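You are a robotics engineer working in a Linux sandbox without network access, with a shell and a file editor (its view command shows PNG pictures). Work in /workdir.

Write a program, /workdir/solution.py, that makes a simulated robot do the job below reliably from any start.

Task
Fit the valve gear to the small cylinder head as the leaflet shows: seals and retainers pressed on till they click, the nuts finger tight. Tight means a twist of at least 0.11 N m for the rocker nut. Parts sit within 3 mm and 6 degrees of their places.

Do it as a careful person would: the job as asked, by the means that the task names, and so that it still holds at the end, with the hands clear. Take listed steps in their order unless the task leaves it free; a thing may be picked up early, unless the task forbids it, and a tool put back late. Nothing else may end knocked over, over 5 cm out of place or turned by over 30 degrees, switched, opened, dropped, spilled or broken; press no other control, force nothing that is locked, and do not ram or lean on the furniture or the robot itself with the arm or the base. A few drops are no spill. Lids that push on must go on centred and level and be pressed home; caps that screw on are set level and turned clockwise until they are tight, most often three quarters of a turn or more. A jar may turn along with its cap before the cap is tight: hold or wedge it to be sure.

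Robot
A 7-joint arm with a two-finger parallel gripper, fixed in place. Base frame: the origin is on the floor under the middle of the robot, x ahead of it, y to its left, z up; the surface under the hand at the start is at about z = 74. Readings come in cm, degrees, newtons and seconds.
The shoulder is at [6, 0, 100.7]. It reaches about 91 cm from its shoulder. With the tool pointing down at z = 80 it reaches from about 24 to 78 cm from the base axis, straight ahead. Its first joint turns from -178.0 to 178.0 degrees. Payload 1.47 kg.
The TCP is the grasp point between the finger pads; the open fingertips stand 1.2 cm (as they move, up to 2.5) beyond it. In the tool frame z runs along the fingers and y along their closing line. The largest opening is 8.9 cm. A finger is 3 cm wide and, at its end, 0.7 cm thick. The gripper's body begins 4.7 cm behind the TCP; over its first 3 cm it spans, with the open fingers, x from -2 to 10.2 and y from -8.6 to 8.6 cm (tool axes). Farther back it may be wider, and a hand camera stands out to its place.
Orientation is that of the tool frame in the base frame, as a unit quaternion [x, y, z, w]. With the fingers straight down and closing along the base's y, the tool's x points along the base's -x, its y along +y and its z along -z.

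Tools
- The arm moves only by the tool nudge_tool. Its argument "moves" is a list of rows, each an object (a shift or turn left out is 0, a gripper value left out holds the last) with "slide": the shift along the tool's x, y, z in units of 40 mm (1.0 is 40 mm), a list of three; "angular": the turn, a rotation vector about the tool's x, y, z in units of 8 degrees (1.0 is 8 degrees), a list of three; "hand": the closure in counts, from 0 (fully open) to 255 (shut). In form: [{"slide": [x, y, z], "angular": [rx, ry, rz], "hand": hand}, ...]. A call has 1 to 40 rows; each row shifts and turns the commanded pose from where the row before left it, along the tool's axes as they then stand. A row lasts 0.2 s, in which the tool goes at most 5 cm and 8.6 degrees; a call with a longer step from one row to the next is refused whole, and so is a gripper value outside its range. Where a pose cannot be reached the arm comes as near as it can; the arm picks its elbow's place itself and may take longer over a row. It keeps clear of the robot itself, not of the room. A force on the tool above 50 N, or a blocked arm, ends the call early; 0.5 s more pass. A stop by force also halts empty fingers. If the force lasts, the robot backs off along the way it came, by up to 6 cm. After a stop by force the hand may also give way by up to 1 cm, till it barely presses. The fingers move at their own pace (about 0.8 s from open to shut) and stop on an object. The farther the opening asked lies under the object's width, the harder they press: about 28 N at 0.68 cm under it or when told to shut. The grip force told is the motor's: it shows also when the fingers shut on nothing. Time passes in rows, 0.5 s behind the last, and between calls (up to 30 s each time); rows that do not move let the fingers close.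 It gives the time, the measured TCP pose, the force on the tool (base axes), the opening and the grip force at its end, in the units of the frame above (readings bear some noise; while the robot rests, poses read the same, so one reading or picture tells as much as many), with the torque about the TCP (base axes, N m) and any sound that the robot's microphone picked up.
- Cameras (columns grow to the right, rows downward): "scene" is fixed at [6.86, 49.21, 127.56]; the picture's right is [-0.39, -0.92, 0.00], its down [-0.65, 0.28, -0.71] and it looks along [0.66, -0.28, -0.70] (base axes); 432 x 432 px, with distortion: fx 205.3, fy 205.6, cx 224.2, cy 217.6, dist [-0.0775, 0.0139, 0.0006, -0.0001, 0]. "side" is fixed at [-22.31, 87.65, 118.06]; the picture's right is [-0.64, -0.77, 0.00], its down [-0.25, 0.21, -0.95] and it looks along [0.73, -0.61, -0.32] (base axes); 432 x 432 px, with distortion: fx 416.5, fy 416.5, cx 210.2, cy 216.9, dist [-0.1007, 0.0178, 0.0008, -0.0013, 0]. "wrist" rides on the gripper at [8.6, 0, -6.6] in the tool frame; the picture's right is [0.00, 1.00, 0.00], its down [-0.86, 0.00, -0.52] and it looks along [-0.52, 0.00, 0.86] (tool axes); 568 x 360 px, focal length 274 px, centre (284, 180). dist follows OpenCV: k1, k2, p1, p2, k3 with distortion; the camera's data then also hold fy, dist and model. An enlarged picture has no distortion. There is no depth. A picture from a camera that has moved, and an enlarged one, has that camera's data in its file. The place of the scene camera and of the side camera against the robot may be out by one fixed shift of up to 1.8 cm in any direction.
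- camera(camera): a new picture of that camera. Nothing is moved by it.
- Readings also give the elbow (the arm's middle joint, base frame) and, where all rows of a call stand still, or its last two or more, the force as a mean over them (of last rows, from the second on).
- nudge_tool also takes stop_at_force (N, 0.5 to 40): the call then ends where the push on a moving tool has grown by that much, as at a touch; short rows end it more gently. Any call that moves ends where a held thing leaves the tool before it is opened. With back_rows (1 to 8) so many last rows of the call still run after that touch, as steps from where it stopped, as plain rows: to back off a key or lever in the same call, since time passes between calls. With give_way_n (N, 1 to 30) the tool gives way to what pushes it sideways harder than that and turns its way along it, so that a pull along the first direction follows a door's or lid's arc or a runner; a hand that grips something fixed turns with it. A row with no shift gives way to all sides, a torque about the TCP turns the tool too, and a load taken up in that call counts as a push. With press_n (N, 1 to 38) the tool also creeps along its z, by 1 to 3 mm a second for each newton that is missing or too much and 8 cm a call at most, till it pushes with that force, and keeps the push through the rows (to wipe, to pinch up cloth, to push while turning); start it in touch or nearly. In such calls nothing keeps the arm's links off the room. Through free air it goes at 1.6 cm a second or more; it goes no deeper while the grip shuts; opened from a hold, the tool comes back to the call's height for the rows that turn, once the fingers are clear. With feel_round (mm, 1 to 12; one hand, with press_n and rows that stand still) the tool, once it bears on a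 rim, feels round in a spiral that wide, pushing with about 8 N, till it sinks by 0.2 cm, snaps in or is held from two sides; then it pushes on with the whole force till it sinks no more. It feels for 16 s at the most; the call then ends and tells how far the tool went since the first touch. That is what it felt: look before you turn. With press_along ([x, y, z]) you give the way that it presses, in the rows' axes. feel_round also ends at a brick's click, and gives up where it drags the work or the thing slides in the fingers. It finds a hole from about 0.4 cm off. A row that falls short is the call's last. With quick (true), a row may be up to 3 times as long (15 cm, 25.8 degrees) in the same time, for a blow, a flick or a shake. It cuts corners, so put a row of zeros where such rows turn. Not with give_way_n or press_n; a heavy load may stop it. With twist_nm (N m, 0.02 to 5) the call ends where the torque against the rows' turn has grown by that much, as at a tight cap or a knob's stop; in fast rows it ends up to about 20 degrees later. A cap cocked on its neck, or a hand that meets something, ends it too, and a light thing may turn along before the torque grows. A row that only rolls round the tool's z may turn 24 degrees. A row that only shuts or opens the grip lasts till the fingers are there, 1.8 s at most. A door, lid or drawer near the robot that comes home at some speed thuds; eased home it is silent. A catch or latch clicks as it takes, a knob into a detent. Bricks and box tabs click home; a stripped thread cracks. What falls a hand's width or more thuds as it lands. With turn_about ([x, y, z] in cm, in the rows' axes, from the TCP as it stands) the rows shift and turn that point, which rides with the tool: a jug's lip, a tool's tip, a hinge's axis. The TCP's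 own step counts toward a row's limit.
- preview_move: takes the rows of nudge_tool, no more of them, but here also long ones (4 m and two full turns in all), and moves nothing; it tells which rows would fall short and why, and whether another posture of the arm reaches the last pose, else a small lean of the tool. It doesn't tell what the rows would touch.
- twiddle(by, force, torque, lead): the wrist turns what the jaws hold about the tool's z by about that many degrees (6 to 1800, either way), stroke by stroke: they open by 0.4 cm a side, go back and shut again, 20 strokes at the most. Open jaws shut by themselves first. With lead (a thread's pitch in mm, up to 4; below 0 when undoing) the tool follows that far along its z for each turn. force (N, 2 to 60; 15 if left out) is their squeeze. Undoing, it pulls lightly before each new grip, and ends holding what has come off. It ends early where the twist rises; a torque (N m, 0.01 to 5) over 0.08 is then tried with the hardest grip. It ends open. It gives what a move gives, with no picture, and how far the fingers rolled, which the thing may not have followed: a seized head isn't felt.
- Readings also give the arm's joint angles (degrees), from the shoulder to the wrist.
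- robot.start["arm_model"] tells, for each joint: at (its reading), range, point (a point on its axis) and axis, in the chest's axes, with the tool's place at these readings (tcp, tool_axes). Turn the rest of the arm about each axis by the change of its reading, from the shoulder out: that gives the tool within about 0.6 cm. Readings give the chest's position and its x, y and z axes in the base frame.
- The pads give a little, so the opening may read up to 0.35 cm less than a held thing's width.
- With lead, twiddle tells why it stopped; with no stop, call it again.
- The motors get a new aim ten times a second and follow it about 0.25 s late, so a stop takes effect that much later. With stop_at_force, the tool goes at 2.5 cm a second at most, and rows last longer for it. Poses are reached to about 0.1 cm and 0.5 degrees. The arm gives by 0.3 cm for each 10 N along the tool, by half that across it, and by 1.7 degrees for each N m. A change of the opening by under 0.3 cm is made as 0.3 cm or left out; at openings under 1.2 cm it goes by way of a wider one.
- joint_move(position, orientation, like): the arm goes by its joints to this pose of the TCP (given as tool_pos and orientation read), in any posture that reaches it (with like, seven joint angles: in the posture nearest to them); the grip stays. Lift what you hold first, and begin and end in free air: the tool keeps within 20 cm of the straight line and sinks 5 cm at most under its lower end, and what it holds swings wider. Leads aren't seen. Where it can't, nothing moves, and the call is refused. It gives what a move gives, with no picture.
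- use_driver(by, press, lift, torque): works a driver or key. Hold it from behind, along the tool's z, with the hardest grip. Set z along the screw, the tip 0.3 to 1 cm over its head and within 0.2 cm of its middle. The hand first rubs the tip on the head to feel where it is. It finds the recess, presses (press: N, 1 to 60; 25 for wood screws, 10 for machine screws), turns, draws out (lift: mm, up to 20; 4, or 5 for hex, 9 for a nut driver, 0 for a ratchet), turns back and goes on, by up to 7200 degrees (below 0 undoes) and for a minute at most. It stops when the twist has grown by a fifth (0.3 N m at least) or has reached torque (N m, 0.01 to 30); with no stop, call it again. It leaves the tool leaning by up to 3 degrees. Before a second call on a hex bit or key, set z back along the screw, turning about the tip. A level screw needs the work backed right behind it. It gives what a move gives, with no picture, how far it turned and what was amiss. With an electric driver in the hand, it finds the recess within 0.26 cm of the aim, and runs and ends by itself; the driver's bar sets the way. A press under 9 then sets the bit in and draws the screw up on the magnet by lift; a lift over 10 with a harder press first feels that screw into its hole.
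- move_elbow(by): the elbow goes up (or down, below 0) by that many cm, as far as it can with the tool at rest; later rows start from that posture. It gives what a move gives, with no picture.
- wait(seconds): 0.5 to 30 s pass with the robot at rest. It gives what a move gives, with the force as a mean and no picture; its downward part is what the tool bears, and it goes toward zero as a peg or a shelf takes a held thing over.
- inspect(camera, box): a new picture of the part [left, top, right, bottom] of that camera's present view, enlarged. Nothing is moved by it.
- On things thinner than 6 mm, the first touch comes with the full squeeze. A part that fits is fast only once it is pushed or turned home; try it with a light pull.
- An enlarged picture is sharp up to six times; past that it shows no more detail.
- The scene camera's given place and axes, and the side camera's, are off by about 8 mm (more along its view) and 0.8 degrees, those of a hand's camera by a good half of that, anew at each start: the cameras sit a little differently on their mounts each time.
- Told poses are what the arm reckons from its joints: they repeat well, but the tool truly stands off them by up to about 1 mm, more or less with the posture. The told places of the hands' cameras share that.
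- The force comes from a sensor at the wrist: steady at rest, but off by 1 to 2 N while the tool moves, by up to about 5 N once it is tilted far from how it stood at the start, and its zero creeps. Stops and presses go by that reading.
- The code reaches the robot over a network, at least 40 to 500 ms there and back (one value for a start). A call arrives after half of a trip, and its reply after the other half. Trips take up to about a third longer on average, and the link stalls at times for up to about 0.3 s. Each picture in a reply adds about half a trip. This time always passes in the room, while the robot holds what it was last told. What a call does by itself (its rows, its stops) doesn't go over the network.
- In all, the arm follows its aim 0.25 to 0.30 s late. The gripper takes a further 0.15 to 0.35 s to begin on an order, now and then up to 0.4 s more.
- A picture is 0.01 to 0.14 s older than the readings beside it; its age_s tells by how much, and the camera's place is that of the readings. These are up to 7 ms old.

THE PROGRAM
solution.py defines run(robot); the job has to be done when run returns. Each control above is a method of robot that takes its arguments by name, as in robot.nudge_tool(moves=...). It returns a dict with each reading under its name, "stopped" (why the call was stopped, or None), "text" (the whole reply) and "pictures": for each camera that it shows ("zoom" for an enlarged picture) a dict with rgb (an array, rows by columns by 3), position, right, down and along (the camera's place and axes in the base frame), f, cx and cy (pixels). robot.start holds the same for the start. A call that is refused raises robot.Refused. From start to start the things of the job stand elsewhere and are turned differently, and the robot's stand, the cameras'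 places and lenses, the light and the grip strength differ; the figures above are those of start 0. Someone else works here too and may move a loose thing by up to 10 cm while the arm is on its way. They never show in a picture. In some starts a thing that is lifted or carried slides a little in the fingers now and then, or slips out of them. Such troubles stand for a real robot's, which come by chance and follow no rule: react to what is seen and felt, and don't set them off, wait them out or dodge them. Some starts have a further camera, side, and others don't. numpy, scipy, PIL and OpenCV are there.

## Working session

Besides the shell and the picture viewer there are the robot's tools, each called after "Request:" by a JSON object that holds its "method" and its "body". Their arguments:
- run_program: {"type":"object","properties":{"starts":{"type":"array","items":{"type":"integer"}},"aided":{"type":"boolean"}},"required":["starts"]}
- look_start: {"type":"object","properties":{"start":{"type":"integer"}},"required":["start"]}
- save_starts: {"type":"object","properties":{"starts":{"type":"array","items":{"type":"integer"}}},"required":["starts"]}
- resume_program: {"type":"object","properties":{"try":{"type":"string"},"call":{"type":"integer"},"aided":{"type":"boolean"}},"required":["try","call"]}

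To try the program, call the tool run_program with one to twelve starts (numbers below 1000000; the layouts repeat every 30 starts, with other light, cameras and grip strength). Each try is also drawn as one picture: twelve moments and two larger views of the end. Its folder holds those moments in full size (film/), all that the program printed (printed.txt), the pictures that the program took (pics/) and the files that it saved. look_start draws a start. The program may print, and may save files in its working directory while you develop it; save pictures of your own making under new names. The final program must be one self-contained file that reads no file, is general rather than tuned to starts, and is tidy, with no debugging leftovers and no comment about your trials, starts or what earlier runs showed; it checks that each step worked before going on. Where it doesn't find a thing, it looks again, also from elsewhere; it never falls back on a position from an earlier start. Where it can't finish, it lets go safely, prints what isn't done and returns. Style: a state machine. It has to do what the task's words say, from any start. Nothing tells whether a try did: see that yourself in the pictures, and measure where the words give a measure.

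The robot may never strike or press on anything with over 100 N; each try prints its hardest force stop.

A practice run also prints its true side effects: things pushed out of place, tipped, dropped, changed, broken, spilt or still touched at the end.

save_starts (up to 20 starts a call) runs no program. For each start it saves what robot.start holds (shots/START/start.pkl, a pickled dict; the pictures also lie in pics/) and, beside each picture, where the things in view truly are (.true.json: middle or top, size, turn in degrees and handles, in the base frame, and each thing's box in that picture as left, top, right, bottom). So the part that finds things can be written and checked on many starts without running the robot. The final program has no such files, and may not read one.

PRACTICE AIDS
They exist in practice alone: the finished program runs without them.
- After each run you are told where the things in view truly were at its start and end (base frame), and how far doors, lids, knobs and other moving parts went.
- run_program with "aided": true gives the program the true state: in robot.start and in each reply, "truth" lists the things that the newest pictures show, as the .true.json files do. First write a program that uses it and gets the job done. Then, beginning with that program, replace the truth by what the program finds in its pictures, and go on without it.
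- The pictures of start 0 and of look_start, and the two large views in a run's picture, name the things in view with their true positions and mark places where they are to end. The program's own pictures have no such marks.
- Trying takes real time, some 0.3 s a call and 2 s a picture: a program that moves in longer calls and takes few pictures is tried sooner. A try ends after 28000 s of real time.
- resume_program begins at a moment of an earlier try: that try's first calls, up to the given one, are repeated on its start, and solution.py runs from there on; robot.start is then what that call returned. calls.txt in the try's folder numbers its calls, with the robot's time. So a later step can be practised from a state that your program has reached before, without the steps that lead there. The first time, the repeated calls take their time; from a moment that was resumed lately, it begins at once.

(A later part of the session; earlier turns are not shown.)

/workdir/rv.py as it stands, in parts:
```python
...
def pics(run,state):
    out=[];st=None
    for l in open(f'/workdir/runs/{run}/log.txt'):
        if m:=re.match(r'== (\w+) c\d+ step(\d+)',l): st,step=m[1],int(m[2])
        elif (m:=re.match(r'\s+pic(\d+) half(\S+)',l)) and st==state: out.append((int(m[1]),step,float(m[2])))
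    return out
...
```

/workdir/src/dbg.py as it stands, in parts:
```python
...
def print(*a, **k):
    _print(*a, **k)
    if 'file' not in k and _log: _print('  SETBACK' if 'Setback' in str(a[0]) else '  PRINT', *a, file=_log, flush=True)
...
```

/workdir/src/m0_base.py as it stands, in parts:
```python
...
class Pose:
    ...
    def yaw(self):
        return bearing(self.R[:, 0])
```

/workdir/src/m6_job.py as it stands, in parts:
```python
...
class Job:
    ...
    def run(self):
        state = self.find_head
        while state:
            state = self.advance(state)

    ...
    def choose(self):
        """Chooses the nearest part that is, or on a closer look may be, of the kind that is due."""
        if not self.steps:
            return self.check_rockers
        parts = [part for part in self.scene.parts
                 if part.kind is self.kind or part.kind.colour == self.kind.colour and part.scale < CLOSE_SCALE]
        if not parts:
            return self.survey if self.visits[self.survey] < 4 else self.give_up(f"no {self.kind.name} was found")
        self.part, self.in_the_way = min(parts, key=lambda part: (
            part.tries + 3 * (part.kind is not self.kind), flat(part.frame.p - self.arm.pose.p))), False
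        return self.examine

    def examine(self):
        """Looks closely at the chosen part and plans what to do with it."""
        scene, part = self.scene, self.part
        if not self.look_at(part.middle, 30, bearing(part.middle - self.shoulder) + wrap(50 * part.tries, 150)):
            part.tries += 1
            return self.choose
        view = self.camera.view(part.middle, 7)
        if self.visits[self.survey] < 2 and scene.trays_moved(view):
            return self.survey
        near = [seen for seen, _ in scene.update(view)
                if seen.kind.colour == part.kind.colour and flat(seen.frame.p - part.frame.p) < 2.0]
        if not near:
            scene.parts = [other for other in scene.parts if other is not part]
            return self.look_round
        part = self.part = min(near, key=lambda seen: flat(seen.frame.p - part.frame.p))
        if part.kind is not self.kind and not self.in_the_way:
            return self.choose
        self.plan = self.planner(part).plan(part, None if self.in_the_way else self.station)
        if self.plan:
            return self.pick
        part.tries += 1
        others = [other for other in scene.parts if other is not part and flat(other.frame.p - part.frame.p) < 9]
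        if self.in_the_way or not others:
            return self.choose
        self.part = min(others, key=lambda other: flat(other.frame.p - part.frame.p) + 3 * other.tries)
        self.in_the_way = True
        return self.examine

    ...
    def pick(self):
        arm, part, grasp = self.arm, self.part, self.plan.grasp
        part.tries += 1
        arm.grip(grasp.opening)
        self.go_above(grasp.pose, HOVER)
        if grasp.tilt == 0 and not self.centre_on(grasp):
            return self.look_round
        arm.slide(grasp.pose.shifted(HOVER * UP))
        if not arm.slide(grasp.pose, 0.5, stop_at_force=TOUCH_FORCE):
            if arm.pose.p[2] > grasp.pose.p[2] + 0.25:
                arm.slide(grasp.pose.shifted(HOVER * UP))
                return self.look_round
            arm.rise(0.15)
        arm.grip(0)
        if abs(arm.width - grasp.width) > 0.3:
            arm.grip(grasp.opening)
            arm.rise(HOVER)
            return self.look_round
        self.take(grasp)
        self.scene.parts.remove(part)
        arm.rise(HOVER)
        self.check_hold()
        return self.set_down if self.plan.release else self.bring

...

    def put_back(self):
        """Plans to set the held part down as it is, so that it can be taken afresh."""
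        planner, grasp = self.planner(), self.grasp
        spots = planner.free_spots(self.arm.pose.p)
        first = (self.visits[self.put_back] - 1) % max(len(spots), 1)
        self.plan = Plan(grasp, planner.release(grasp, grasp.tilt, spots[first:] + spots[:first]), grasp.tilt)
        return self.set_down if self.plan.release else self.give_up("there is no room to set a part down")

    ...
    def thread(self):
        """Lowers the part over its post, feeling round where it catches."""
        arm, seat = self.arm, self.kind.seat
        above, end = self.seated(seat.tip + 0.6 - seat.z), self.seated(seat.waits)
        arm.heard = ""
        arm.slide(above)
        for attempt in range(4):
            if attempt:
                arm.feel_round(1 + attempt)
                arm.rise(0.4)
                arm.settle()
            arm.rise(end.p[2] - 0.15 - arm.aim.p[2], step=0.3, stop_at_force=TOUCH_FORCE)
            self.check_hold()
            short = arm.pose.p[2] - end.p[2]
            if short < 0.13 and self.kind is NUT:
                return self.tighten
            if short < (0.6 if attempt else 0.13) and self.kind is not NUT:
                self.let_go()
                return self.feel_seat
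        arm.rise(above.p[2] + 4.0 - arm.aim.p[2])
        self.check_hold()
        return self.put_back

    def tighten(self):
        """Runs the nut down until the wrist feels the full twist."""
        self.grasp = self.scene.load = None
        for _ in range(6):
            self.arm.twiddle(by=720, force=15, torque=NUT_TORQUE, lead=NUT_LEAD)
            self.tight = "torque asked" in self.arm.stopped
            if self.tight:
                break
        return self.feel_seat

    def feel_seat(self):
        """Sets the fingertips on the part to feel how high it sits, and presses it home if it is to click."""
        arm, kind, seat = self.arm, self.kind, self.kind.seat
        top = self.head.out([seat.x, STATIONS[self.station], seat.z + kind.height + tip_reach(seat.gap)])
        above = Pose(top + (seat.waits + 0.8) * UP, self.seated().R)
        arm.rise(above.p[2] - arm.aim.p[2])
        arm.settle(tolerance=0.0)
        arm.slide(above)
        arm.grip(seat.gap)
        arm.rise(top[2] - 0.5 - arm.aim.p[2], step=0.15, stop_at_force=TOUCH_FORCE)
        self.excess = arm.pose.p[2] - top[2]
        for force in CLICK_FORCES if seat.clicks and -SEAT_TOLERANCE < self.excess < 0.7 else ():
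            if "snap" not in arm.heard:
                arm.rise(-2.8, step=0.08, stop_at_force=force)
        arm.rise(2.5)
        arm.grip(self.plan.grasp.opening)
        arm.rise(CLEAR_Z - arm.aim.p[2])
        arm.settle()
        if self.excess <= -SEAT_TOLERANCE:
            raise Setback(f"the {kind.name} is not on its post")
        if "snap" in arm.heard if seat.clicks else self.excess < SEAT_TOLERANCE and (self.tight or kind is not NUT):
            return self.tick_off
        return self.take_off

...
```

Request:
{"method": "run_program", "body": {"starts": [32,33,37,38,39,40,43,46,53,57,58,59]}}

```text
start 32: the program ran to its end; ended at 810 s after 580 calls; force stops 0; side effects: none; picture: runs/023_start32/film.png
truly, at the start (base frame, cm): checking spring middle [39.3, 51.2, 76.2], turned -142.0 degrees; rocker arm middle [74.4, 12.1, 74.8], turned -68.0 degrees; checking spring middle [50.0, 37.7, 76.2], turned 53.0 degrees; rocker arm middle [72.1, -13.1, 75.6], turned 131.0 degrees; checking spring middle [23.6, 22.2, 76.2], turned 24.0 degrees; rocker arm middle [52.6, 0.9, 74.8], turned 138.0 degrees; checking spring middle [16.2, 36.8, 77.0], turned -9.0 degrees; rocker arm middle [62.2, -14.0, 75.1], turned -155.0 degrees; spring retainer middle [20.4, 43.2, 75.8], turned -45.0 degrees; rocker nut middle [64.3, -3.6, 75.6], turned -180.0 degrees; stem seal middle [37.8, 11.8, 74.7], turned -29.0 degrees; spring retainer middle [24.3, 39.4, 75.8], turned -45.0 degrees; rocker nut middle [75.6, -3.3, 75.6], turned -38.0 degrees; stem seal middle [32.6, 23.6, 74.7], turned -178.0 degrees; spring retainer middle [28.1, 35.6, 75.8], turned -45.0 degrees; rocker nut middle [77.5, 3.4, 74.8], turned 34.0 degrees
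truly, at the end (base frame, cm): checking spring middle [45.7, 21.5, 82.8], turned -157.0 degrees; rocker arm middle [74.4, 12.1, 74.8], turned -68.0 degrees; checking spring middle [53.9, 13.3, 82.8], turned 84.0 degrees; rocker arm middle [72.1, -13.1, 75.6], turned 131.0 degrees; checking spring middle [49.8, 17.3, 82.8], turned 25.0 degrees; rocker arm middle [52.6, 0.9, 74.8], turned 138.0 degrees; checking spring middle [8.6, 43.6, 75.3], turned 3.0 degrees; rocker arm middle [62.2, -14.0, 75.1], turned -155.0 degrees; spring retainer middle [20.4, 43.2, 75.8], turned -45.0 degrees; rocker nut middle [64.3, -3.6, 75.6], turned -180.0 degrees; stem seal middle [49.7, 17.3, 82.3], turned 3.0 degrees; spring retainer middle [24.3, 39.4, 75.8], turned -45.0 degrees; rocker nut middle [75.6, -3.3, 75.6], turned -38.0 degrees; stem seal middle [45.6, 21.4, 82.3], turned -178.0 degrees; spring retainer middle [28.1, 35.6, 75.8], turned -45.0 degrees; rocker nut middle [77.5, 3.4, 74.8], turned 34.0 degrees
Setback: the spring has slipped.
Setback: there is no way to the next place.
Setback: there is no way to the next place.
Setback: there is no way to the next place.
Setback: there is no way to the next place.
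Setback: there is no way to the next place.
Setback: there is no way to the next place.
Stopped, as it got no further after many attempts. Not done: spring 4, retainer 1, retainer 2, retainer 3, retainer 4, rocker arm 1, rocker arm 2, rocker arm 3, rocker arm 4, nut 1, nut 2, nut 3, nut 4.
END left 13 calls 568 pics 140 t 809.8

start 33: the program ran to its end; ended at 2114 s after 1034 calls; force stops 0; side effects: none; picture: runs/023_start33/film.png
truly, at the start (base frame, cm): checking spring middle [57.8, 6.0, 77.0], turned 40.0 degrees; rocker arm middle [70.6, -45.0, 75.3], turned -113.0 degrees; checking spring middle [46.3, 14.3, 77.0], turned 78.0 degrees; rocker arm middle [43.0, -45.8, 74.8], turned -129.0 degrees; checking spring middle [48.3, -13.7, 76.2], turned -99.0 degrees; rocker arm middle [41.8, -29.2, 74.8], turned 174.0 degrees; checking spring middle [48.6, 25.4, 76.2], turned -73.0 degrees; rocker arm middle [55.9, -57.1, 75.6], turned 167.0 degrees; stem seal middle [45.7, -6.4, 74.7], turned -111.0 degrees; spring retainer middle [52.7, 17.5, 75.8], turned -88.0 degrees; rocker nut middle [65.6, -50.9, 75.6], turned 129.0 degrees; stem seal middle [73.1, 1.6, 74.7], turned -135.0 degrees; spring retainer middle [52.9, 12.1, 75.8], turned -88.0 degrees; rocker nut middle [64.0, -54.3, 75.6], turned -90.0 degrees; stem seal middle [66.9, 11.3, 74.7], turned 164.0 degrees; spring retainer middle [53.2, 6.7, 75.8], turned -88.0 degrees
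truly, at the end (base frame, cm): checking spring middle [57.5, -11.3, 82.8], turned 40.0 degrees; rocker arm middle [60.6, -17.1, 86.6], turned -90.0 degrees; checking spring middle [57.5, -22.9, 82.8], turned 63.0 degrees; rocker arm middle [60.5, -22.9, 86.6], turned -90.0 degrees; checking spring middle [57.4, -28.8, 82.8], turned -54.0 degrees; rocker arm middle [60.6, -28.7, 86.6], turned -91.0 degrees; checking spring middle [57.4, -17.1, 82.8], turned -104.0 degrees; rocker arm middle [60.6, -11.4, 86.6], turned -90.0 degrees; stem seal middle [57.4, -28.7, 82.3], turned -97.0 degrees; spring retainer middle [57.4, -11.3, 85.1], turned -102.0 degrees; rocker nut middle [65.6, -50.8, 75.6], turned 132.0 degrees; stem seal middle [57.4, -22.9, 82.3], turned -150.0 degrees; spring retainer middle [57.4, -17.1, 85.1], turned -147.0 degrees; rocker nut middle [64.2, -54.3, 75.6], turned -77.0 degrees; stem seal middle [57.4, -17.1, 82.3], turned 149.0 degrees; spring retainer middle [57.4, -22.9, 85.1], turned -148.0 degrees
Stopped, as it got no further after many attempts. Not done: nut 3, nut 4.
END left 2 calls 1034 pics 178 t 2113.4

start 37: the program ran to its end; ended at 2103 s after 921 calls; force stops 0; side effects: none; picture: runs/023_start37/film.png
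truly, at the start (base frame, cm): checking spring middle [38.2, 57.5, 76.2], turned -166.0 degrees; rocker arm middle [32.5, -4.7, 74.8], turned 135.0 degrees; checking spring middle [35.4, 19.3, 76.2], turned 118.0 degrees; rocker arm middle [61.1, -14.2, 74.8], turned -88.0 degrees; checking spring middle [49.9, 48.5, 77.0], turned 72.0 degrees; rocker arm middle [32.3, -28.0, 74.8], turned 151.0 degrees; checking spring middle [38.3, 3.4, 76.2], turned -148.0 degrees; rocker arm middle [51.5, -35.2, 74.8], turned 19.0 degrees; stem seal middle [51.5, 31.1, 75.5], turned -169.0 degrees; spring retainer middle [44.1, 46.9, 75.8], turned -86.0 degrees; rocker nut middle [47.8, -24.4, 75.6], turned -150.0 degrees; stem seal middle [64.7, 30.6, 74.7], turned -170.0 degrees; spring retainer middle [44.5, 41.6, 75.8], turned -86.0 degrees; rocker nut middle [36.9, 12.2, 74.8], turned -171.0 degrees; stem seal middle [31.4, 1.6, 74.7], turned -4.0 degrees; spring retainer middle [44.9, 36.2, 75.8], turned -86.0 degrees
truly, at the end (base frame, cm): checking spring middle [46.9, 12.8, 82.8], turned 136.0 degrees; rocker arm middle [50.4, 1.2, 86.6], turned -88.0 degrees; checking spring middle [47.2, 1.2, 82.8], turned 89.0 degrees; rocker arm middle [50.2, 7.1, 86.6], turned -88.0 degrees; checking spring middle [46.8, 18.6, 82.8], turned 28.0 degrees; rocker arm middle [50.1, 12.9, 86.6], turned -89.0 degrees; checking spring middle [47.1, 7.0, 82.8], turned 168.0 degrees; rocker arm middle [49.9, 18.6, 86.6], turned -88.0 degrees; stem seal middle [47.2, 1.2, 82.3], turned 76.0 degrees; spring retainer middle [46.7, 18.6, 85.1], turned -129.0 degrees; rocker nut middle [50.7, 12.9, 88.4], turned 18.0 degrees; stem seal middle [46.9, 12.8, 82.3], turned 164.0 degrees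; spring retainer middle [46.9, 12.8, 85.1], turned -130.0 degrees; rocker nut middle [51.0, 1.3, 88.4], turned 16.0 degrees; stem seal middle [47.0, 7.0, 82.3], turned -112.0 degrees; spring retainer middle [47.0, 7.0, 85.1], turned -132.0 degrees
The valve gear is fitted.
END left 0 calls 913 pics 139 t 2102.2

start 38: the program ran to its end; ended at 1967 s after 887 calls; force stops 0; side effects: none; picture: runs/023_start38/film.png
truly, at the start (base frame, cm): checking spring middle [-0.4, 54.5, 76.2], turned 1.0 degrees; rocker arm middle [63.7, 28.3, 74.8], turned 91.0 degrees; checking spring middle [27.8, 71.1, 76.2], turned 88.0 degrees; rocker arm middle [80.1, 13.5, 74.8], turned -141.0 degrees; checking spring middle [2.4, 58.7, 76.2], turned -42.0 degrees; rocker arm middle [73.7, 5.8, 74.8], turned -174.0 degrees; checking spring middle [33.7, 25.6, 76.2], turned 19.0 degrees; rocker arm middle [64.5, -7.1, 74.8], turned 105.0 degrees; stem seal middle [16.7, 73.0, 74.7], turned -115.0 degrees; spring retainer middle [13.4, 57.3, 75.8], turned -45.0 degrees; rocker nut middle [45.5, 9.8, 74.8], turned 29.0 degrees; stem seal middle [22.5, 32.7, 74.7], turned -145.0 degrees; spring retainer middle [17.2, 53.5, 75.8], turned -45.0 degrees; rocker nut middle [36.7, 19.8, 74.8], turned -27.0 degrees; stem seal middle [29.7, 70.2, 74.8], turned 133.0 degrees; spring retainer middle [21.0, 49.7, 75.8], turned -45.0 degrees
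truly, at the end (base frame, cm): checking spring middle [34.1, 39.2, 82.8], turned -43.0 degrees; rocker arm middle [48.9, 29.5, 86.6], turned -44.0 degrees; checking spring middle [42.5, 31.1, 82.8], turned 61.0 degrees; rocker arm middle [40.5, 37.5, 86.6], turned -44.0 degrees; checking spring middle [38.3, 35.2, 82.8], turned -86.0 degrees; rocker arm middle [44.7, 33.5, 86.6], turned -44.0 degrees; checking spring middle [46.7, 27.1, 82.8], turned 51.0 degrees; rocker arm middle [36.3, 41.5, 86.6], turned -44.0 degrees; stem seal middle [34.1, 39.2, 82.3], turned -148.0 degrees; spring retainer middle [34.1, 39.2, 85.1], turned -89.0 degrees; rocker nut middle [40.9, 37.9, 88.4], turned -61.0 degrees; stem seal middle [42.5, 31.2, 82.3], turned -157.0 degrees; spring retainer middle [38.3, 35.2, 85.1], turned -104.0 degrees; rocker nut middle [49.3, 29.9, 88.4], turned -124.0 degrees; stem seal middle [38.3, 35.2, 82.3], turned -153.0 degrees; spring retainer middle [42.5, 31.2, 85.1], turned -44.0 degrees
The valve gear is fitted.
END left 0 calls 886 pics 127 t 1966.6

start 39: the program ran to its end; ended at 1722 s after 1014 calls; force stops 0; side effects: none; picture: runs/023_start39/film.png
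truly, at the start (base frame, cm): checking spring middle [42.9, -34.1, 77.0], turned -48.0 degrees; rocker arm middle [8.0, -48.1, 74.8], turned 122.0 degrees; checking spring middle [47.2, -11.4, 76.2], turned -76.0 degrees; rocker arm middle [-5.5, -74.4, 75.6], turned 16.0 degrees; checking spring middle [55.5, -43.7, 76.2], turned 38.0 degrees; rocker arm middle [8.3, -62.7, 75.6], turned 20.0 degrees; checking spring middle [32.5, -30.5, 77.0], turned -40.0 degrees; rocker arm middle [-14.4, -67.0, 74.8], turned 114.0 degrees; stem seal middle [13.1, -40.4, 74.7], turned 125.0 degrees; spring retainer middle [46.7, -24.0, 75.8], turned -135.0 degrees; rocker nut middle [9.9, -54.9, 74.8], turned 156.0 degrees; stem seal middle [30.2, -22.0, 74.7], turned -9.0 degrees; spring retainer middle [42.9, -27.8, 75.8], turned -135.0 degrees; rocker nut middle [17.4, -70.3, 74.8], turned -47.0 degrees; stem seal middle [46.4, -46.4, 74.7], turned 2.0 degrees; spring retainer middle [39.1, -31.6, 75.8], turned -135.0 degrees
truly, at the end (base frame, cm): checking spring middle [29.1, -45.1, 82.8], turned -49.0 degrees; rocker arm middle [19.0, -59.6, 86.6], turned -135.0 degrees; checking spring middle [25.0, -49.2, 82.8], turned -106.0 degrees; rocker arm middle [12.3, -47.8, 74.8], turned 7.0 degrees; checking spring middle [20.9, -53.3, 82.8], turned 38.0 degrees; rocker arm middle [23.2, -55.5, 86.6], turned -135.0 degrees; checking spring middle [16.8, -57.4, 82.8], turned -40.0 degrees; rocker arm middle [-14.4, -67.0, 74.8], turned 114.0 degrees; stem seal middle [16.8, -57.4, 82.3], turned 154.0 degrees; spring retainer middle [29.1, -45.1, 85.1], turned -149.0 degrees; rocker nut middle [9.9, -54.9, 74.8], turned 156.0 degrees; stem seal middle [25.0, -49.2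, 82.3], turned -7.0 degrees; spring retainer middle [25.0, -49.2, 85.1], turned -149.0 degrees; rocker nut middle [17.4, -70.3, 74.8], turned -47.0 degrees; spring retainer middle [20.9, -53.3, 85.1], turned -136.0 degrees; rocker nut middle [26.7, -37.3, 74.8], turned 175.0 degrees
Stopped, as it got no further after many attempts. Not done: rocker arm 3, rocker arm 4, nut 1, nut 2, nut 3, nut 4.
END left 6 calls 998 pics 161 t 1721.1

start 40: the program ran to its end; ended at 2555 s after 1227 calls; force stops 0; side effects: none; picture: runs/023_start40/film.png
truly, at the start (base frame, cm): checking spring middle [47.6, 48.3, 75.3], turned 144.0 degrees; rocker arm middle [88.2, -5.1, 74.8], turned -167.0 degrees; checking spring middle [35.9, 20.7, 76.2], turned 167.0 degrees; rocker arm middle [64.6, -19.3, 74.8], turned 40.0 degrees; checking spring middle [36.2, 11.9, 76.2], turned -112.0 degrees; rocker arm middle [80.8, -0.4, 75.2], turned -61.0 degrees; checking spring middle [53.1, -1.9, 76.2], turned 167.0 degrees; rocker arm middle [75.2, -8.1, 75.6], turned -10.0 degrees; stem seal middle [46.2, 5.7, 74.7], turned 105.0 degrees; spring retainer middle [40.1, 36.6, 75.8], turned -39.0 degrees; rocker nut middle [61.3, -6.9, 74.8], turned 38.0 degrees; stem seal middle [49.0, 22.4, 75.5], turned -92.0 degrees; spring retainer middle [44.3, 33.2, 75.8], turned -39.0 degrees; rocker nut middle [71.3, -25.0, 74.8], turned 98.0 degrees; stem seal middle [43.7, 15.3, 74.7], turned -113.0 degrees; spring retainer middle [48.5, 29.7, 75.8], turned -39.0 degrees
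truly, at the end (base frame, cm): checking spring middle [55.7, 11.4, 82.8], turned -176.0 degrees; rocker arm middle [66.1, 5.4, 86.6], turned -45.0 degrees; checking spring middle [59.7, 7.2, 82.8], turned 155.0 degrees; rocker arm middle [70.2, 1.3, 86.6], turned -45.0 degrees; checking spring middle [63.9, 3.1, 82.8], turned -83.0 degrees; rocker arm middle [62.0, 9.5, 86.6], turned -45.0 degrees; checking spring middle [68.0, -1.0, 82.8], turned -148.0 degrees; rocker arm middle [57.9, 13.6, 86.6], turned -45.0 degrees; stem seal middle [67.9, -1.0, 82.3], turned 136.0 degrees; spring retainer middle [55.6, 11.3, 85.1], turned 32.0 degrees; rocker nut middle [70.6, 1.7, 88.4], turned 116.0 degrees; stem seal middle [59.7, 7.2, 82.3], turned -77.0 degrees; spring retainer middle [59.7, 7.2, 85.1], turned -39.0 degrees; rocker nut middle [58.3, 14.0, 88.4], turned -2.0 degrees; stem seal middle [63.8, 3.1, 82.3], turned -84.0 degrees; spring retainer middle [63.8, 3.1, 85.1], turned -39.0 degrees
Setback: the spring has slipped.
Setback: the retainer has slipped.
Setback: the retainer has slipped.
Setback: the nut has slipped.
The valve gear is fitted.
END left 0 calls 1227 pics 212 t 2554.8

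start 43: the program ran to its end; ended at 1657 s after 1057 calls; force stops 0; side effects: none; picture: runs/023_start43/film.png
truly, at the start (base frame, cm): checking spring middle [34.4, 36.3, 77.0], turned 36.0 degrees; rocker arm middle [75.6, -2.8, 75.0], turned -75.0 degrees; checking spring middle [29.1, 63.9, 76.2], turned -45.0 degrees; rocker arm middle [91.8, -8.4, 74.8], turned 109.0 degrees; checking spring middle [25.0, 45.5, 77.0], turned 75.0 degrees; rocker arm middle [76.4, 19.7, 75.6], turned 157.0 degrees; checking spring middle [49.6, 57.9, 76.2], turned 56.0 degrees; rocker arm middle [83.9, 13.8, 75.6], turned 8.0 degrees; stem seal middle [15.7, 50.2, 74.7], turned 9.0 degrees; spring retainer middle [27.5, 50.3, 75.8], turned -45.0 degrees; rocker nut middle [67.5, 4.3, 74.8], turned -48.0 degrees; stem seal middle [41.6, 26.5, 74.7], turned 123.0 degrees; spring retainer middle [31.3, 46.5, 75.8], turned -45.0 degrees; rocker nut middle [77.3, 12.2, 75.6], turned -145.0 degrees; stem seal middle [36.6, 22.5, 74.7], turned -111.0 degrees; spring retainer middle [35.2, 42.6, 75.8], turned -45.0 degrees
truly, at the end (base frame, cm): checking spring middle [48.6, 32.7, 82.8], turned 35.0 degrees; rocker arm middle [55.0, 30.7, 86.6], turned -45.0 degrees; checking spring middle [52.7, 28.5, 82.8], turned -75.0 degrees; rocker arm middle [59.3, 8.0, 74.8], turned 138.0 degrees; checking spring middle [56.8, 24.4, 82.8], turned 60.0 degrees; rocker arm middle [63.1, 22.5, 86.6], turned -45.0 degrees; checking spring middle [60.9, 20.3, 82.8], turned 47.0 degrees; rocker arm middle [59.1, 26.6, 86.6], turned -45.0 degrees; stem seal middle [48.6, 32.6, 82.3], turned -22.0 degrees; spring retainer middle [48.6, 32.6, 85.1], turned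 -60.0 degrees; rocker nut middle [67.5, 4.3, 74.8], turned -48.0 degrees; stem seal middle [56.8, 24.4, 82.3], turned 109.0 degrees; spring retainer middle [52.7, 28.5, 85.1], turned -45.0 degrees; rocker nut middle [77.3, 12.2, 75.6], turned -134.0 degrees; stem seal middle [52.7, 28.5, 82.3], turned -92.0 degrees; spring retainer middle [56.8, 24.4, 85.1], turned -45.0 degrees
Setback: the rocker arm has slipped.
Setback: the rocker arm has slipped.
Stopped, as it got no further after many attempts. Not done: rocker arm 4, nut 1, nut 2, nut 3, nut 4.
END left 5 calls 1057 pics 178 t 1657.2

start 46: the program ran to its end; ended at 1679 s after 1068 calls; force stops 0; side effects: none; picture: runs/023_start46/film.png
truly, at the start (base frame, cm): checking spring middle [64.8, 48.5, 76.2], turned 28.0 degrees; rocker arm middle [55.0, -22.8, 75.6], turned -165.0 degrees; checking spring middle [44.7, 11.3, 76.2], turned -106.0 degrees; rocker arm middle [68.9, -42.7, 74.8], turned 78.0 degrees; checking spring middle [46.4, -12.8, 76.2], turned 164.0 degrees; rocker arm middle [51.1, -33.1, 75.6], turned 159.0 degrees; checking spring middle [62.4, 30.1, 77.0], turned -18.0 degrees; rocker arm middle [54.1, -45.3, 74.8], turned -154.0 degrees; stem seal middle [42.7, 29.2, 74.7], turned 5.0 degrees; spring retainer middle [55.0, 36.1, 75.8], turned -90.0 degrees; rocker nut middle [47.8, -2.9, 74.8], turned -73.0 degrees; stem seal middle [41.6, 24.7, 74.7], turned -17.0 degrees; spring retainer middle [55.0, 30.7, 75.8], turned -90.0 degrees; rocker nut middle [42.6, -1.5, 74.8], turned 31.0 degrees; stem seal middle [53.7, 47.9, 74.7], turned -175.0 degrees; spring retainer middle [55.0, 25.3, 75.8], turned -90.0 degrees
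truly, at the end (base frame, cm): checking spring middle [57.2, 2.8, 82.8], turned -15.0 degrees; rocker arm middle [60.1, -8.8, 86.6], turned -91.0 degrees; checking spring middle [57.0, -8.8, 82.8], turned -122.0 degrees; rocker arm middle [46.4, -47.2, 74.8], turned 41.0 degrees; checking spring middle [57.1, -2.9, 82.8], turned 178.0 degrees; rocker arm middle [60.2, -2.9, 86.6], turned -91.0 degrees; checking spring middle [57.3, 8.7, 82.8], turned -50.0 degrees; rocker arm middle [54.1, -45.3, 74.8], turned -154.0 degrees; stem seal middle [57.0, -8.7, 82.3], turned -43.0 degrees; spring retainer middle [57.2, 8.7, 85.1], turned -121.0 degrees; rocker nut middle [47.8, -2.9, 74.8], turned -73.0 degrees; stem seal middle [57.1, -2.9, 82.3], turned -13.0 degrees; spring retainer middle [57.1, 2.9, 85.1], turned -151.0 degrees; rocker nut middle [42.6, -1.5, 74.8], turned 31.0 degrees; spring retainer middle [57.1, -2.9, 85.1], turned -136.0 degrees; rocker nut middle [73.3, -22.1, 74.8], turned 74.0 degrees
Stopped, as it got no further after many attempts. Not done: rocker arm 3, rocker arm 4, nut 1, nut 2, nut 3, nut 4.
END left 6 calls 1067 pics 188 t 1678.1

start 53: the program ran to its end; ended at 2196 s after 1006 calls; force stops 0; side effects: none; picture: runs/023_start53/film.png
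truly, at the start (base frame, cm): checking spring middle [42.0, 50.4, 76.2], turned -137.0 degrees; rocker arm middle [40.0, -6.8, 74.8], turned 151.0 degrees; checking spring middle [36.4, 41.8, 75.3], turned -105.0 degrees; rocker arm middle [41.7, 9.0, 74.8], turned 49.0 degrees; checking spring middle [40.0, 16.2, 76.2], turned 94.0 degrees; rocker arm middle [63.4, -36.5, 74.8], turned 91.0 degrees; checking spring middle [35.6, 20.0, 76.2], turned -81.0 degrees; rocker arm middle [47.1, -40.2, 74.8], turned 102.0 degrees; spring retainer middle [50.0, 41.1, 75.8], turned -90.0 degrees; rocker nut middle [62.1, -13.3, 74.8], turned -130.0 degrees; stem seal middle [36.3, 28.2, 74.7], turned 148.0 degrees; spring retainer middle [50.0, 35.7, 75.8], turned -90.0 degrees; rocker nut middle [45.4, -6.8, 74.8], turned -110.0 degrees; stem seal middle [68.7, 42.9, 74.7], turned -62.0 degrees; spring retainer middle [50.0, 30.3, 75.8], turned -90.0 degrees; rocker nut middle [68.1, -32.2, 74.8], turned 85.0 degrees
truly, at the end (base frame, cm): checking spring middle [52.2, 13.8, 82.8], turned 162.0 degrees; rocker arm middle [55.2, 2.1, 86.6], turned -92.0 degrees; checking spring middle [52.1, 8.0, 82.8], turned -71.0 degrees; rocker arm middle [55.0, -3.7, 86.6], turned -91.0 degrees; checking spring middle [51.9, -3.7, 82.8], turned 77.0 degrees; rocker arm middle [55.2, 7.9, 86.6], turned -91.0 degrees; checking spring middle [52.0, 2.1, 82.8], turned -112.0 degrees; rocker arm middle [55.3, 13.7, 86.6], turned -92.0 degrees; spring retainer middle [52.1, 13.7, 85.1], turned -135.0 degrees; rocker nut middle [55.7, 2.1, 88.4], turned -172.0 degrees; stem seal middle [51.9, 2.1, 82.3], turned 105.0 degrees; spring retainer middle [52.0, 7.9, 85.1], turned -136.0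 degrees; rocker nut middle [55.6, -3.7, 88.4], turned 9.0 degrees; stem seal middle [52.0, 7.9, 82.3], turned -93.0 degrees; spring retainer middle [51.9, 2.1, 85.1], turned -137.0 degrees; rocker nut middle [55.9, 13.7, 88.4], turned -50.0 degrees
Setback: the rocker arm has slipped.
Setback: there is no way to the next place.
Setback: the nut has slipped.
The valve gear is fitted.
END left 0 calls 1004 pics 156 t 2195.9

start 57: the program ran to its end; ended at 1414 s after 914 calls; force stops 0; side effects: none; picture: runs/023_start57/film.png
truly, at the start (base frame, cm): checking spring middle [45.9, 47.2, 76.2], turned -25.0 degrees; rocker arm middle [58.7, 14.5, 74.8], turned 89.0 degrees; checking spring middle [42.6, 57.7, 77.0], turned -46.0 degrees; rocker arm middle [23.3, 10.1, 75.2], turned 74.0 degrees; checking spring middle [23.6, 47.5, 76.2], turned -123.0 degrees; rocker arm middle [42.7, 4.2, 75.6], turned -6.0 degrees; checking spring middle [28.9, 39.6, 76.2], turned 9.0 degrees; rocker arm middle [41.8, -18.3, 74.8], turned -141.0 degrees; stem seal middle [48.4, 61.2, 74.7], turned -176.0 degrees; spring retainer middle [35.0, 66.1, 75.8], turned -90.0 degrees; rocker nut middle [51.2, 1.0, 74.8], turned -41.0 degrees; stem seal middle [51.1, 73.4, 74.7], turned 143.0 degrees; spring retainer middle [35.0, 60.7, 75.8], turned -90.0 degrees; rocker nut middle [25.5, -14.9, 74.8], turned 1.0 degrees; stem seal middle [22.1, 55.2, 74.7], turned -136.0 degrees; spring retainer middle [35.0, 55.3, 75.8], turned -90.0 degrees
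truly, at the end (base frame, cm): checking spring middle [37.2, 26.9, 82.8], turned -70.0 degrees; rocker arm middle [40.3, 32.8, 86.6], turned -89.0 degrees; checking spring middle [36.9, 38.5, 82.8], turned -103.0 degrees; rocker arm middle [40.5, 21.2, 86.6], turned -88.0 degrees; checking spring middle [37.1, 32.7, 82.8], turned 165.0 degrees; rocker arm middle [58.2, 9.3, 75.0], turned -170.0 degrees; checking spring middle [37.4, 21.0, 82.8], turned -50.0 degrees; rocker arm middle [40.4, 27.0, 86.6], turned -89.0 degrees; stem seal middle [37.0, 38.4, 82.3], turned 140.0 degrees; spring retainer middle [37.0, 38.4, 85.1], turned -145.0 degrees; rocker nut middle [51.2, 1.0, 74.8], turned -41.0 degrees; stem seal middle [37.1, 32.6, 82.3], turned 131.0 degrees; spring retainer middle [37.1, 32.6, 85.1], turned -149.0 degrees; rocker nut middle [25.5, -14.9, 74.8], turned 1.0 degrees; stem seal middle [37.2, 26.9, 82.3], turned -150.0 degrees; spring retainer middle [37.2, 26.9, 85.1], turned -148.0 degrees
Setback: the rocker arm has slipped.
Stopped, as it got no further after many attempts. Not done: rocker arm 4, nut 1, nut 2, nut 3, nut 4.
END left 5 calls 912 pics 179 t 1413.7

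start 58: the program ran to its end; ended at 1097 s after 683 calls; force stops 0; side effects: none; picture: runs/023_start58/film.png
truly, at the start (base frame, cm): checking spring middle [70.9, 27.4, 76.2], turned 48.0 degrees; rocker arm middle [44.4, -25.8, 75.2], turned 30.0 degrees; checking spring middle [55.4, 17.4, 76.2], turned 55.0 degrees; rocker arm middle [41.8, -10.8, 74.8], turned 11.0 degrees; checking spring middle [48.1, 3.3, 76.2], turned -49.0 degrees; rocker arm middle [58.4, -20.3, 75.6], turned -159.0 degrees; checking spring middle [49.3, 11.9, 76.2], turned 27.0 degrees; rocker arm middle [59.8, -43.8, 74.8], turned -88.0 degrees; stem seal middle [52.5, 36.8, 75.5], turned 70.0 degrees; spring retainer middle [57.8, 41.3, 75.8], turned -93.0 degrees; rocker nut middle [48.8, -9.1, 74.8], turned -10.0 degrees; stem seal middle [52.6, 27.5, 75.5], turned -179.0 degrees; spring retainer middle [57.5, 35.9, 75.8], turned -93.0 degrees; rocker nut middle [47.4, -3.8, 74.8], turned 2.0 degrees; stem seal middle [43.8, 9.0, 74.7], turned -127.0 degrees; spring retainer middle [57.3, 30.5, 75.8], turned -93.0 degrees
truly, at the end (base frame, cm): checking spring middle [57.3, 8.7, 82.8], turned 16.0 degrees; rocker arm middle [44.4, -25.8, 75.2], turned 30.0 degrees; checking spring middle [57.3, 3.0, 82.8], turned 9.0 degrees; rocker arm middle [49.5, -49.4, 74.8], turned 41.0 degrees; checking spring middle [57.2, -2.9, 82.8], turned -94.0 degrees; rocker arm middle [58.4, -20.3, 75.6], turned -159.0 degrees; checking spring middle [57.2, -8.7, 82.8], turned 12.0 degrees; rocker arm middle [59.8, -43.8, 74.8], turned -88.0 degrees; stem seal middle [57.3, 8.7, 82.3], turned 54.0 degrees; spring retainer middle [57.3, 8.7, 85.1], turned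 -138.0 degrees; rocker nut middle [48.8, -9.1, 74.8], turned -10.0 degrees; stem seal middle [57.2, 2.9, 82.3], turned -179.0 degrees; spring retainer middle [57.2, 2.9, 85.1], turned -138.0 degrees; rocker nut middle [47.4, -3.8, 74.8], turned 2.0 degrees; stem seal middle [57.2, -2.9, 82.3], turned -140.0 degrees; spring retainer middle [57.2, -2.9, 85.1], turned -139.0 degrees
Setback: there is no way to the next place.
Setback: there is no way to the next place.
Setback: there is no way to the next place.
Setback: there is no way to the next place.
Setback: there is no way to the next place.
Setback: there is no way to the next place.
Setback: there is no way to the next place.
Setback: there is no way to the next place.
Setback: there is no way to the next place.
Setback: there is no way to the next place.
Setback: there is no way to the next place.
Setback: there is no way to the next place.
Setback: there is no way to the next place.
Stopped, as it got no further after many attempts. Not done: rocker arm 1, rocker arm 2, rocker arm 3, rocker arm 4, nut 1, nut 2, nut 3, nut 4.
END left 8 calls 683 pics 99 t 1096.5

start 59: the program ran to its end; ended at 1582 s after 963 calls; force stops 0; side effects: none; picture: runs/023_start59/film.png
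truly, at the start (base frame, cm): checking spring middle [36.8, 44.3, 77.0], turned -116.0 degrees; rocker arm middle [80.1, -19.3, 74.8], turned -163.0 degrees; checking spring middle [19.0, 35.1, 76.2], turned -171.0 degrees; rocker arm middle [84.6, -7.6, 75.3], turned -133.0 degrees; checking spring middle [26.2, 57.4, 76.2], turned -159.0 degrees; rocker arm middle [59.3, -6.4, 74.8], turned -110.0 degrees; checking spring middle [55.6, 6.3, 76.2], turned -149.0 degrees; rocker arm middle [71.5, -9.1, 75.6], turned -172.0 degrees; stem seal middle [29.0, 61.5, 74.7], turned 132.0 degrees; spring retainer middle [27.5, 43.2, 75.8], turned -45.0 degrees; rocker nut middle [90.3, -0.6, 74.8], turned -5.0 degrees; stem seal middle [19.2, 47.1, 74.7], turned 179.0 degrees; spring retainer middle [31.3, 39.4, 75.8], turned -45.0 degrees; rocker nut middle [36.3, 18.9, 74.8], turned 10.0 degrees; stem seal middle [38.2, 38.9, 75.5], turned -58.0 degrees; spring retainer middle [35.2, 35.6, 75.8], turned -45.0 degrees
truly, at the end (base frame, cm): checking spring middle [56.8, 17.3, 82.8], turned -128.0 degrees; rocker arm middle [80.1, -19.3, 74.8], turned -163.0 degrees; checking spring middle [48.7, 25.5, 82.8], turned 98.0 degrees; rocker arm middle [50.3, 9.0, 74.8], turned -124.0 degrees; checking spring middle [52.8, 21.4, 82.8], turned 171.0 degrees; rocker arm middle [63.2, 15.4, 86.6], turned -45.0 degrees; checking spring middle [61.0, 13.2, 82.8], turned -103.0 degrees; rocker arm middle [59.0, 19.5, 86.6], turned -45.0 degrees; stem seal middle [48.6, 25.5, 82.3], turned 101.0 degrees; spring retainer middle [48.6, 25.5, 85.1], turned -60.0 degrees; rocker nut middle [90.3, -0.6, 74.8], turned -5.0 degrees; stem seal middle [52.7, 21.4, 82.3], turned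 174.0 degrees; spring retainer middle [52.7, 21.4, 85.1], turned -45.0 degrees; rocker nut middle [36.3, 18.9, 74.8], turned 10.0 degrees; spring retainer middle [56.8, 17.3, 85.1], turned -46.0 degrees; rocker nut middle [52.3, 1.5, 74.8], turned -160.0 degrees
Stopped, as it got no further after many attempts. Not done: rocker arm 3, rocker arm 4, nut 1, nut 2, nut 3, nut 4.
END left 6 calls 962 pics 156 t 1581.9
```

```bash
cd /workdir; cat > sm.py <<'P'
# condensed log: one line per pick. sm.py run [from_step [to_step]]
import re,sys
run=sys.argv[1]; lo=int(sys.argv[2]) if len(sys.argv)>2 else 0; hi=int(sys.argv[3]) if len(sys.argv)>3 else 99
print('#####',run); line=''; st=''; step=0
for l in open(f'/workdir/runs/{run}/log.txt'):
    m=re.match(r'== (\w+) c(\d+) step(\d+)',l)
    if m:
        st=m[1]
        if st in('examine','survey','check_rockers','recover','find_head'):
            if line and lo<=step<=hi: print(line)
            step=int(m[3]); line=f'c{m[2]} s{m[3]} {st[:4]}'
        elif st in('put_back','set_down','tighten','look_round','take_off'): line+=' '+st
        continue
    if m:=re.match(r'\s+part (\w+)[ \w]*/(\w+) at\[\s*(\S+)\s+(\S+)',l): line+=f' {m[1]}/{m[2]}({float(m[3]):.0f},{float(m[4]):.0f})'
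    elif m:=re.match(r'\s+pic(\d+)',l):
        if st!='survey': line+=f' p{m[1]}'
    elif m:=re.match(r'\s+plan tilt(\S+) yaw(\S+) r(\d+) w\S+ (\w+).*?(tilt(\S+))?$',l): line+=f' {m[4]}:t{m[1]}y{m[2]}r{m[3]}'+(f'>{m[6]}' if m[6] else '')
    elif m:=re.match(r'\s+find_top .*\[\s*(\S+)\s+(\S+).*strength (\S+)',l): line+=f' top({m[1]},{m[2]},{m[3]})'
    elif m:=re.match(r'\s+measure .*, (\S+)\)',l): line+=f' yaw{m[1]}'
    elif 'SETBACK' in l or 'REFUSED' in l or 'limit' in l or 'Error' in l or l.startswith('END') or 'cpu' in l: line+=' !'+l.strip().replace('SETBACK Setback: ','')[:40]
    elif m:=re.match(r"\s+c\d+ t\S+ (\w+)(\{.*?\})? p\[\s*(\S+)\s+(\S+)\s+(\S+?)\s*\] w(\S+)",l):
        o=m[2] or ''
        if "'hand': 0.0" in o: line+=f' w{m[6]}'
        elif 'feel_round' in o: line+=f' FEEL{m[5]}'
        elif 'stop_at_force' in o and (st in('thread','feel_seat') or 'stop\':' in l): line+=f" {'z' if st!='feel_seat' else 'T'}{m[5]}"
        elif m[1]=='twidd': line+=f" tw{m[5]}"+('!' if 'torque asked' in l else '')
        if 'snap' in l: line+=' snap'
        if 'thud' in l: line+=' THUD'
        if 'left the tool' in l: line+=' LEFT'
if lo<=step<=hi: print(line)
P
python3 sm.py 023_start32 6 | cut -c1-200 | head -14; python3 sm.py 023_start33 18 | cut -c1-200 | head -12;  python3 sm.py 023_start39 14 | cut -c1-200 | head -9; python3 sm.py 023_start43 15 | cut -c1-200 | head -9
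```

```text
##### 023_start32
c249 s6 exam spring/up(14,28) p43 up:t0y3r61 p44 w2.56 p45 z4.52 T7.03
c277 s7 exam spring/up(-12,35) p46 up:t0y1r38>0 p47 w2.56 set_down p48
c294 s7 exam spring/up(-11,47) p49 up:t0y3r47 p50 w2.59 LEFT !the spring has slipped.
c305 s7 reco
c309 s7 surv
c334 s7 exam spring/side(-13,45) p61 side:t50y-173r45>-32 !REFUSED joint_move it found no way there !REFUSED joint_move it found no way there !there is no way to the next place.
c339 s7 reco
c342 s7 surv
c381 s7 exam spring/side(-13,45) p78 side:t50y-174r45>-32 !REFUSED joint_move it found no way there !REFUSED joint_move it found no way there !there is no way to the next place.
c385 s7 reco
c388 s7 surv
c413 s7 exam spring/side(-13,45) p89 side:t50y-173r45>-32 !REFUSED joint_move it found no way there !REFUSED joint_move it found no way there !there is no way to the next place.
c418 s7 reco
##### 023_start33
c778 s18 exam nut/side(6,-31) p131
c781 s18 exam nut/side(4,-34) p132 side:t20y9r79>20 w0.0 look_round p133
c794 s18 exam nut/side(6,-31) p134
c797 s18 exam nut/side(4,-34) p135 side:t20y17r79>20 w0.0 look_round p136
c810 s18 exam nut/side(6,-31) p137
c813 s18 exam nut/side(4,-34) p138 side:t20y18r79>20 w0.0 look_round p139
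c826 s18 exam nut/side(6,-31) p140
c829 s18 exam nut/side(4,-34) p141 side:t20y18r79>20 w0.0 look_round p142
c842 s18 exam nut/side(6,-31) p143
c845 s18 exam nut/side(4,-34) p144 side:t20y18r79>20 w0.0 look_round p145
c858 s18 exam nut/side(6,-31) p146
##### 023_start39
c605 s14 exam rocker/up(-7,-36) p109 up:t20y25r74>20 w2.18 set_down p110
c620 s14 exam rocker/up(-13,-5) p111 up:t20y-0r47>20 w2.18 set_down p112
c635 s14 exam rocker/up(-13,-5) p113 up:t20y-0r47>20 w2.18 set_down p114
c650 s14 exam rocker/up(-13,-5) p115 up:t20y-1r47>20 w2.18 set_down p116
c665 s14 exam rocker/up(-13,-5) p117 up:t20y-0r47>20 w2.18 set_down p118
c680 s14 exam rocker/up(-13,-5) p119 up:t20y-1r47>20 w2.18 set_down p120
c695 s14 exam rocker/up(-13,-5) p121 up:t20y-0r47>20 w2.18 set_down p122
c710 s14 exam rocker/up(-13,-5) p123 up:t20y-1r47>20 w2.18 set_down p124
##### 023_start43
c643 s15 exam rocker/up(-2,-51) p106 up:t50y26r85>50 w2.16 set_down p107
c660 s15 exam rocker/up(-13,-17) p108 up:t0y-0r54>0 p109 w2.16 set_down p110
c677 s15 exam rocker/up(-13,-17) p111 up:t0y0r54>0 p112 w2.16 set_down p113
c694 s15 exam rocker/up(-13,-17) p114 up:t0y0r54>0 p115 w2.16 LEFT !the rocker arm has slipped.
c705 s15 reco
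c709 s15 surv
c733 s15 exam rocker/down(-17,-15) p126 down:t50y-53r50>-35 w7.48 set_down p127
c749 s15 exam rocker/up(-13,-15) p128 side:t45y50r52>-30 w7.6 set_down p129
```

```bash
cd /workdir && python3 sm.py 023_start46 14 | cut -c1-200 | head -9; python3 sm.py 023_start57 15 | cut -c1-200 | head -9;  python3 sm.py 023_start58 12 | cut -c1-200 | head -6; python3 sm.py 023_start59 14 | cut -c1-200 | head -9
```

```text
##### 023_start46
c624 s14 exam rocker/up(9,-42) p111 up:t20y23r75>20 w2.17 set_down p112
c639 s14 exam rocker/up(-13,-47) p113 up:t0y0r61>0 p114 w2.17 set_down p115
c656 s14 exam rocker/up(-13,-47) p116 up:t0y-0r61>0 p117 w2.17 set_down p118
c673 s14 exam rocker/up(-13,-47) p119 up:t0y-0r62>0 p120 w2.17 set_down p121
c690 s14 exam rocker/up(-13,-47) p122 up:t0y-0r61>0 p123 w2.17 set_down p124
c707 s14 exam rocker/up(-13,-47) p125 up:t0y-0r61>0 p126 w2.17 set_down p127
c724 s14 exam rocker/up(-13,-47) p128 up:t0y-0r62>0 p129 w2.17 set_down p130
c741 s14 exam rocker/up(-13,-47) p131 up:t0y0r61>0 p132 w2.17 set_down p133
##### 023_start57
c705 s15 exam rocker/side(2,-27) p120 side:t0y85r37>0 p121 look_round p122
c715 s15 exam rocker/side(2,-27) p123 side:t0y78r37>0 p124 look_round p125
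c725 s15 exam rocker/side(2,-27) p126 side:t0y-95r37>0 p127 look_round p128
c735 s15 exam rocker/side(2,-27) p129 side:t0y-95r37>0 p130 look_round p131
c745 s15 exam rocker/side(2,-27) p132 side:t0y78r37>0 p133 w1.61 set_down p134
c762 s15 exam rocker/up(19,-21) p135 side:t0y4r52>0 p136 look_round p137
c772 s15 exam rocker/side(17,-21) p138 side:t0y4r52>0 p139 look_round p140
c782 s15 exam rocker/side(17,-21) p141 side:t0y4r52>0 p142 look_round p143
##### 023_start58
c414 s12 exam rocker/up(-18,-10) p60 up:t0y-63r37 p61 w2.16 !there is no way to the next place.
c425 s12 reco put_back set_down p62
c434 s12 exam rocker/up(-13,9) p63 up:t0y45r42 p64 w2.16 !there is no way to the next place.
c445 s12 reco put_back set_down p65
c455 s12 exam rocker/up(-11,-49) p66 up:t0y0r65 p67 w2.16 !there is no way to the next place.
##### 023_start59
c518 s14 exam rocker/up(-0,-41) p79 up:t35y-37r79>35 w2.16 set_down !REFUSED joint_move it found no way there p80
c534 s14 exam rocker/up(-13,-5) p81 up:t0y-90r45>0 p82 w7.48 set_down p83
c551 s14 exam rocker/up(-13,-5) p84 up:t0y-135r45>0 p85 w7.48 set_down p86
c568 s14 exam rocker/up(-13,-5) p87 up:t0y-135r45>0 p88 w7.48 set_down p89
c585 s14 exam rocker/up(-13,-5) p90 up:t0y-135r45>0 p91 w7.48 set_down p92
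c602 s14 exam rocker/up(-13,-5) p93 up:t0y-135r45>0 p94 w7.48 set_down p95
c619 s14 exam rocker/up(-13,-5) p96 up:t0y-135r45>0 p97 w7.48 set_down p98
c636 s14 exam rocker/up(-13,-5) p99 up:t0y-135r45>0 p100 w7.48 set_down p101
```

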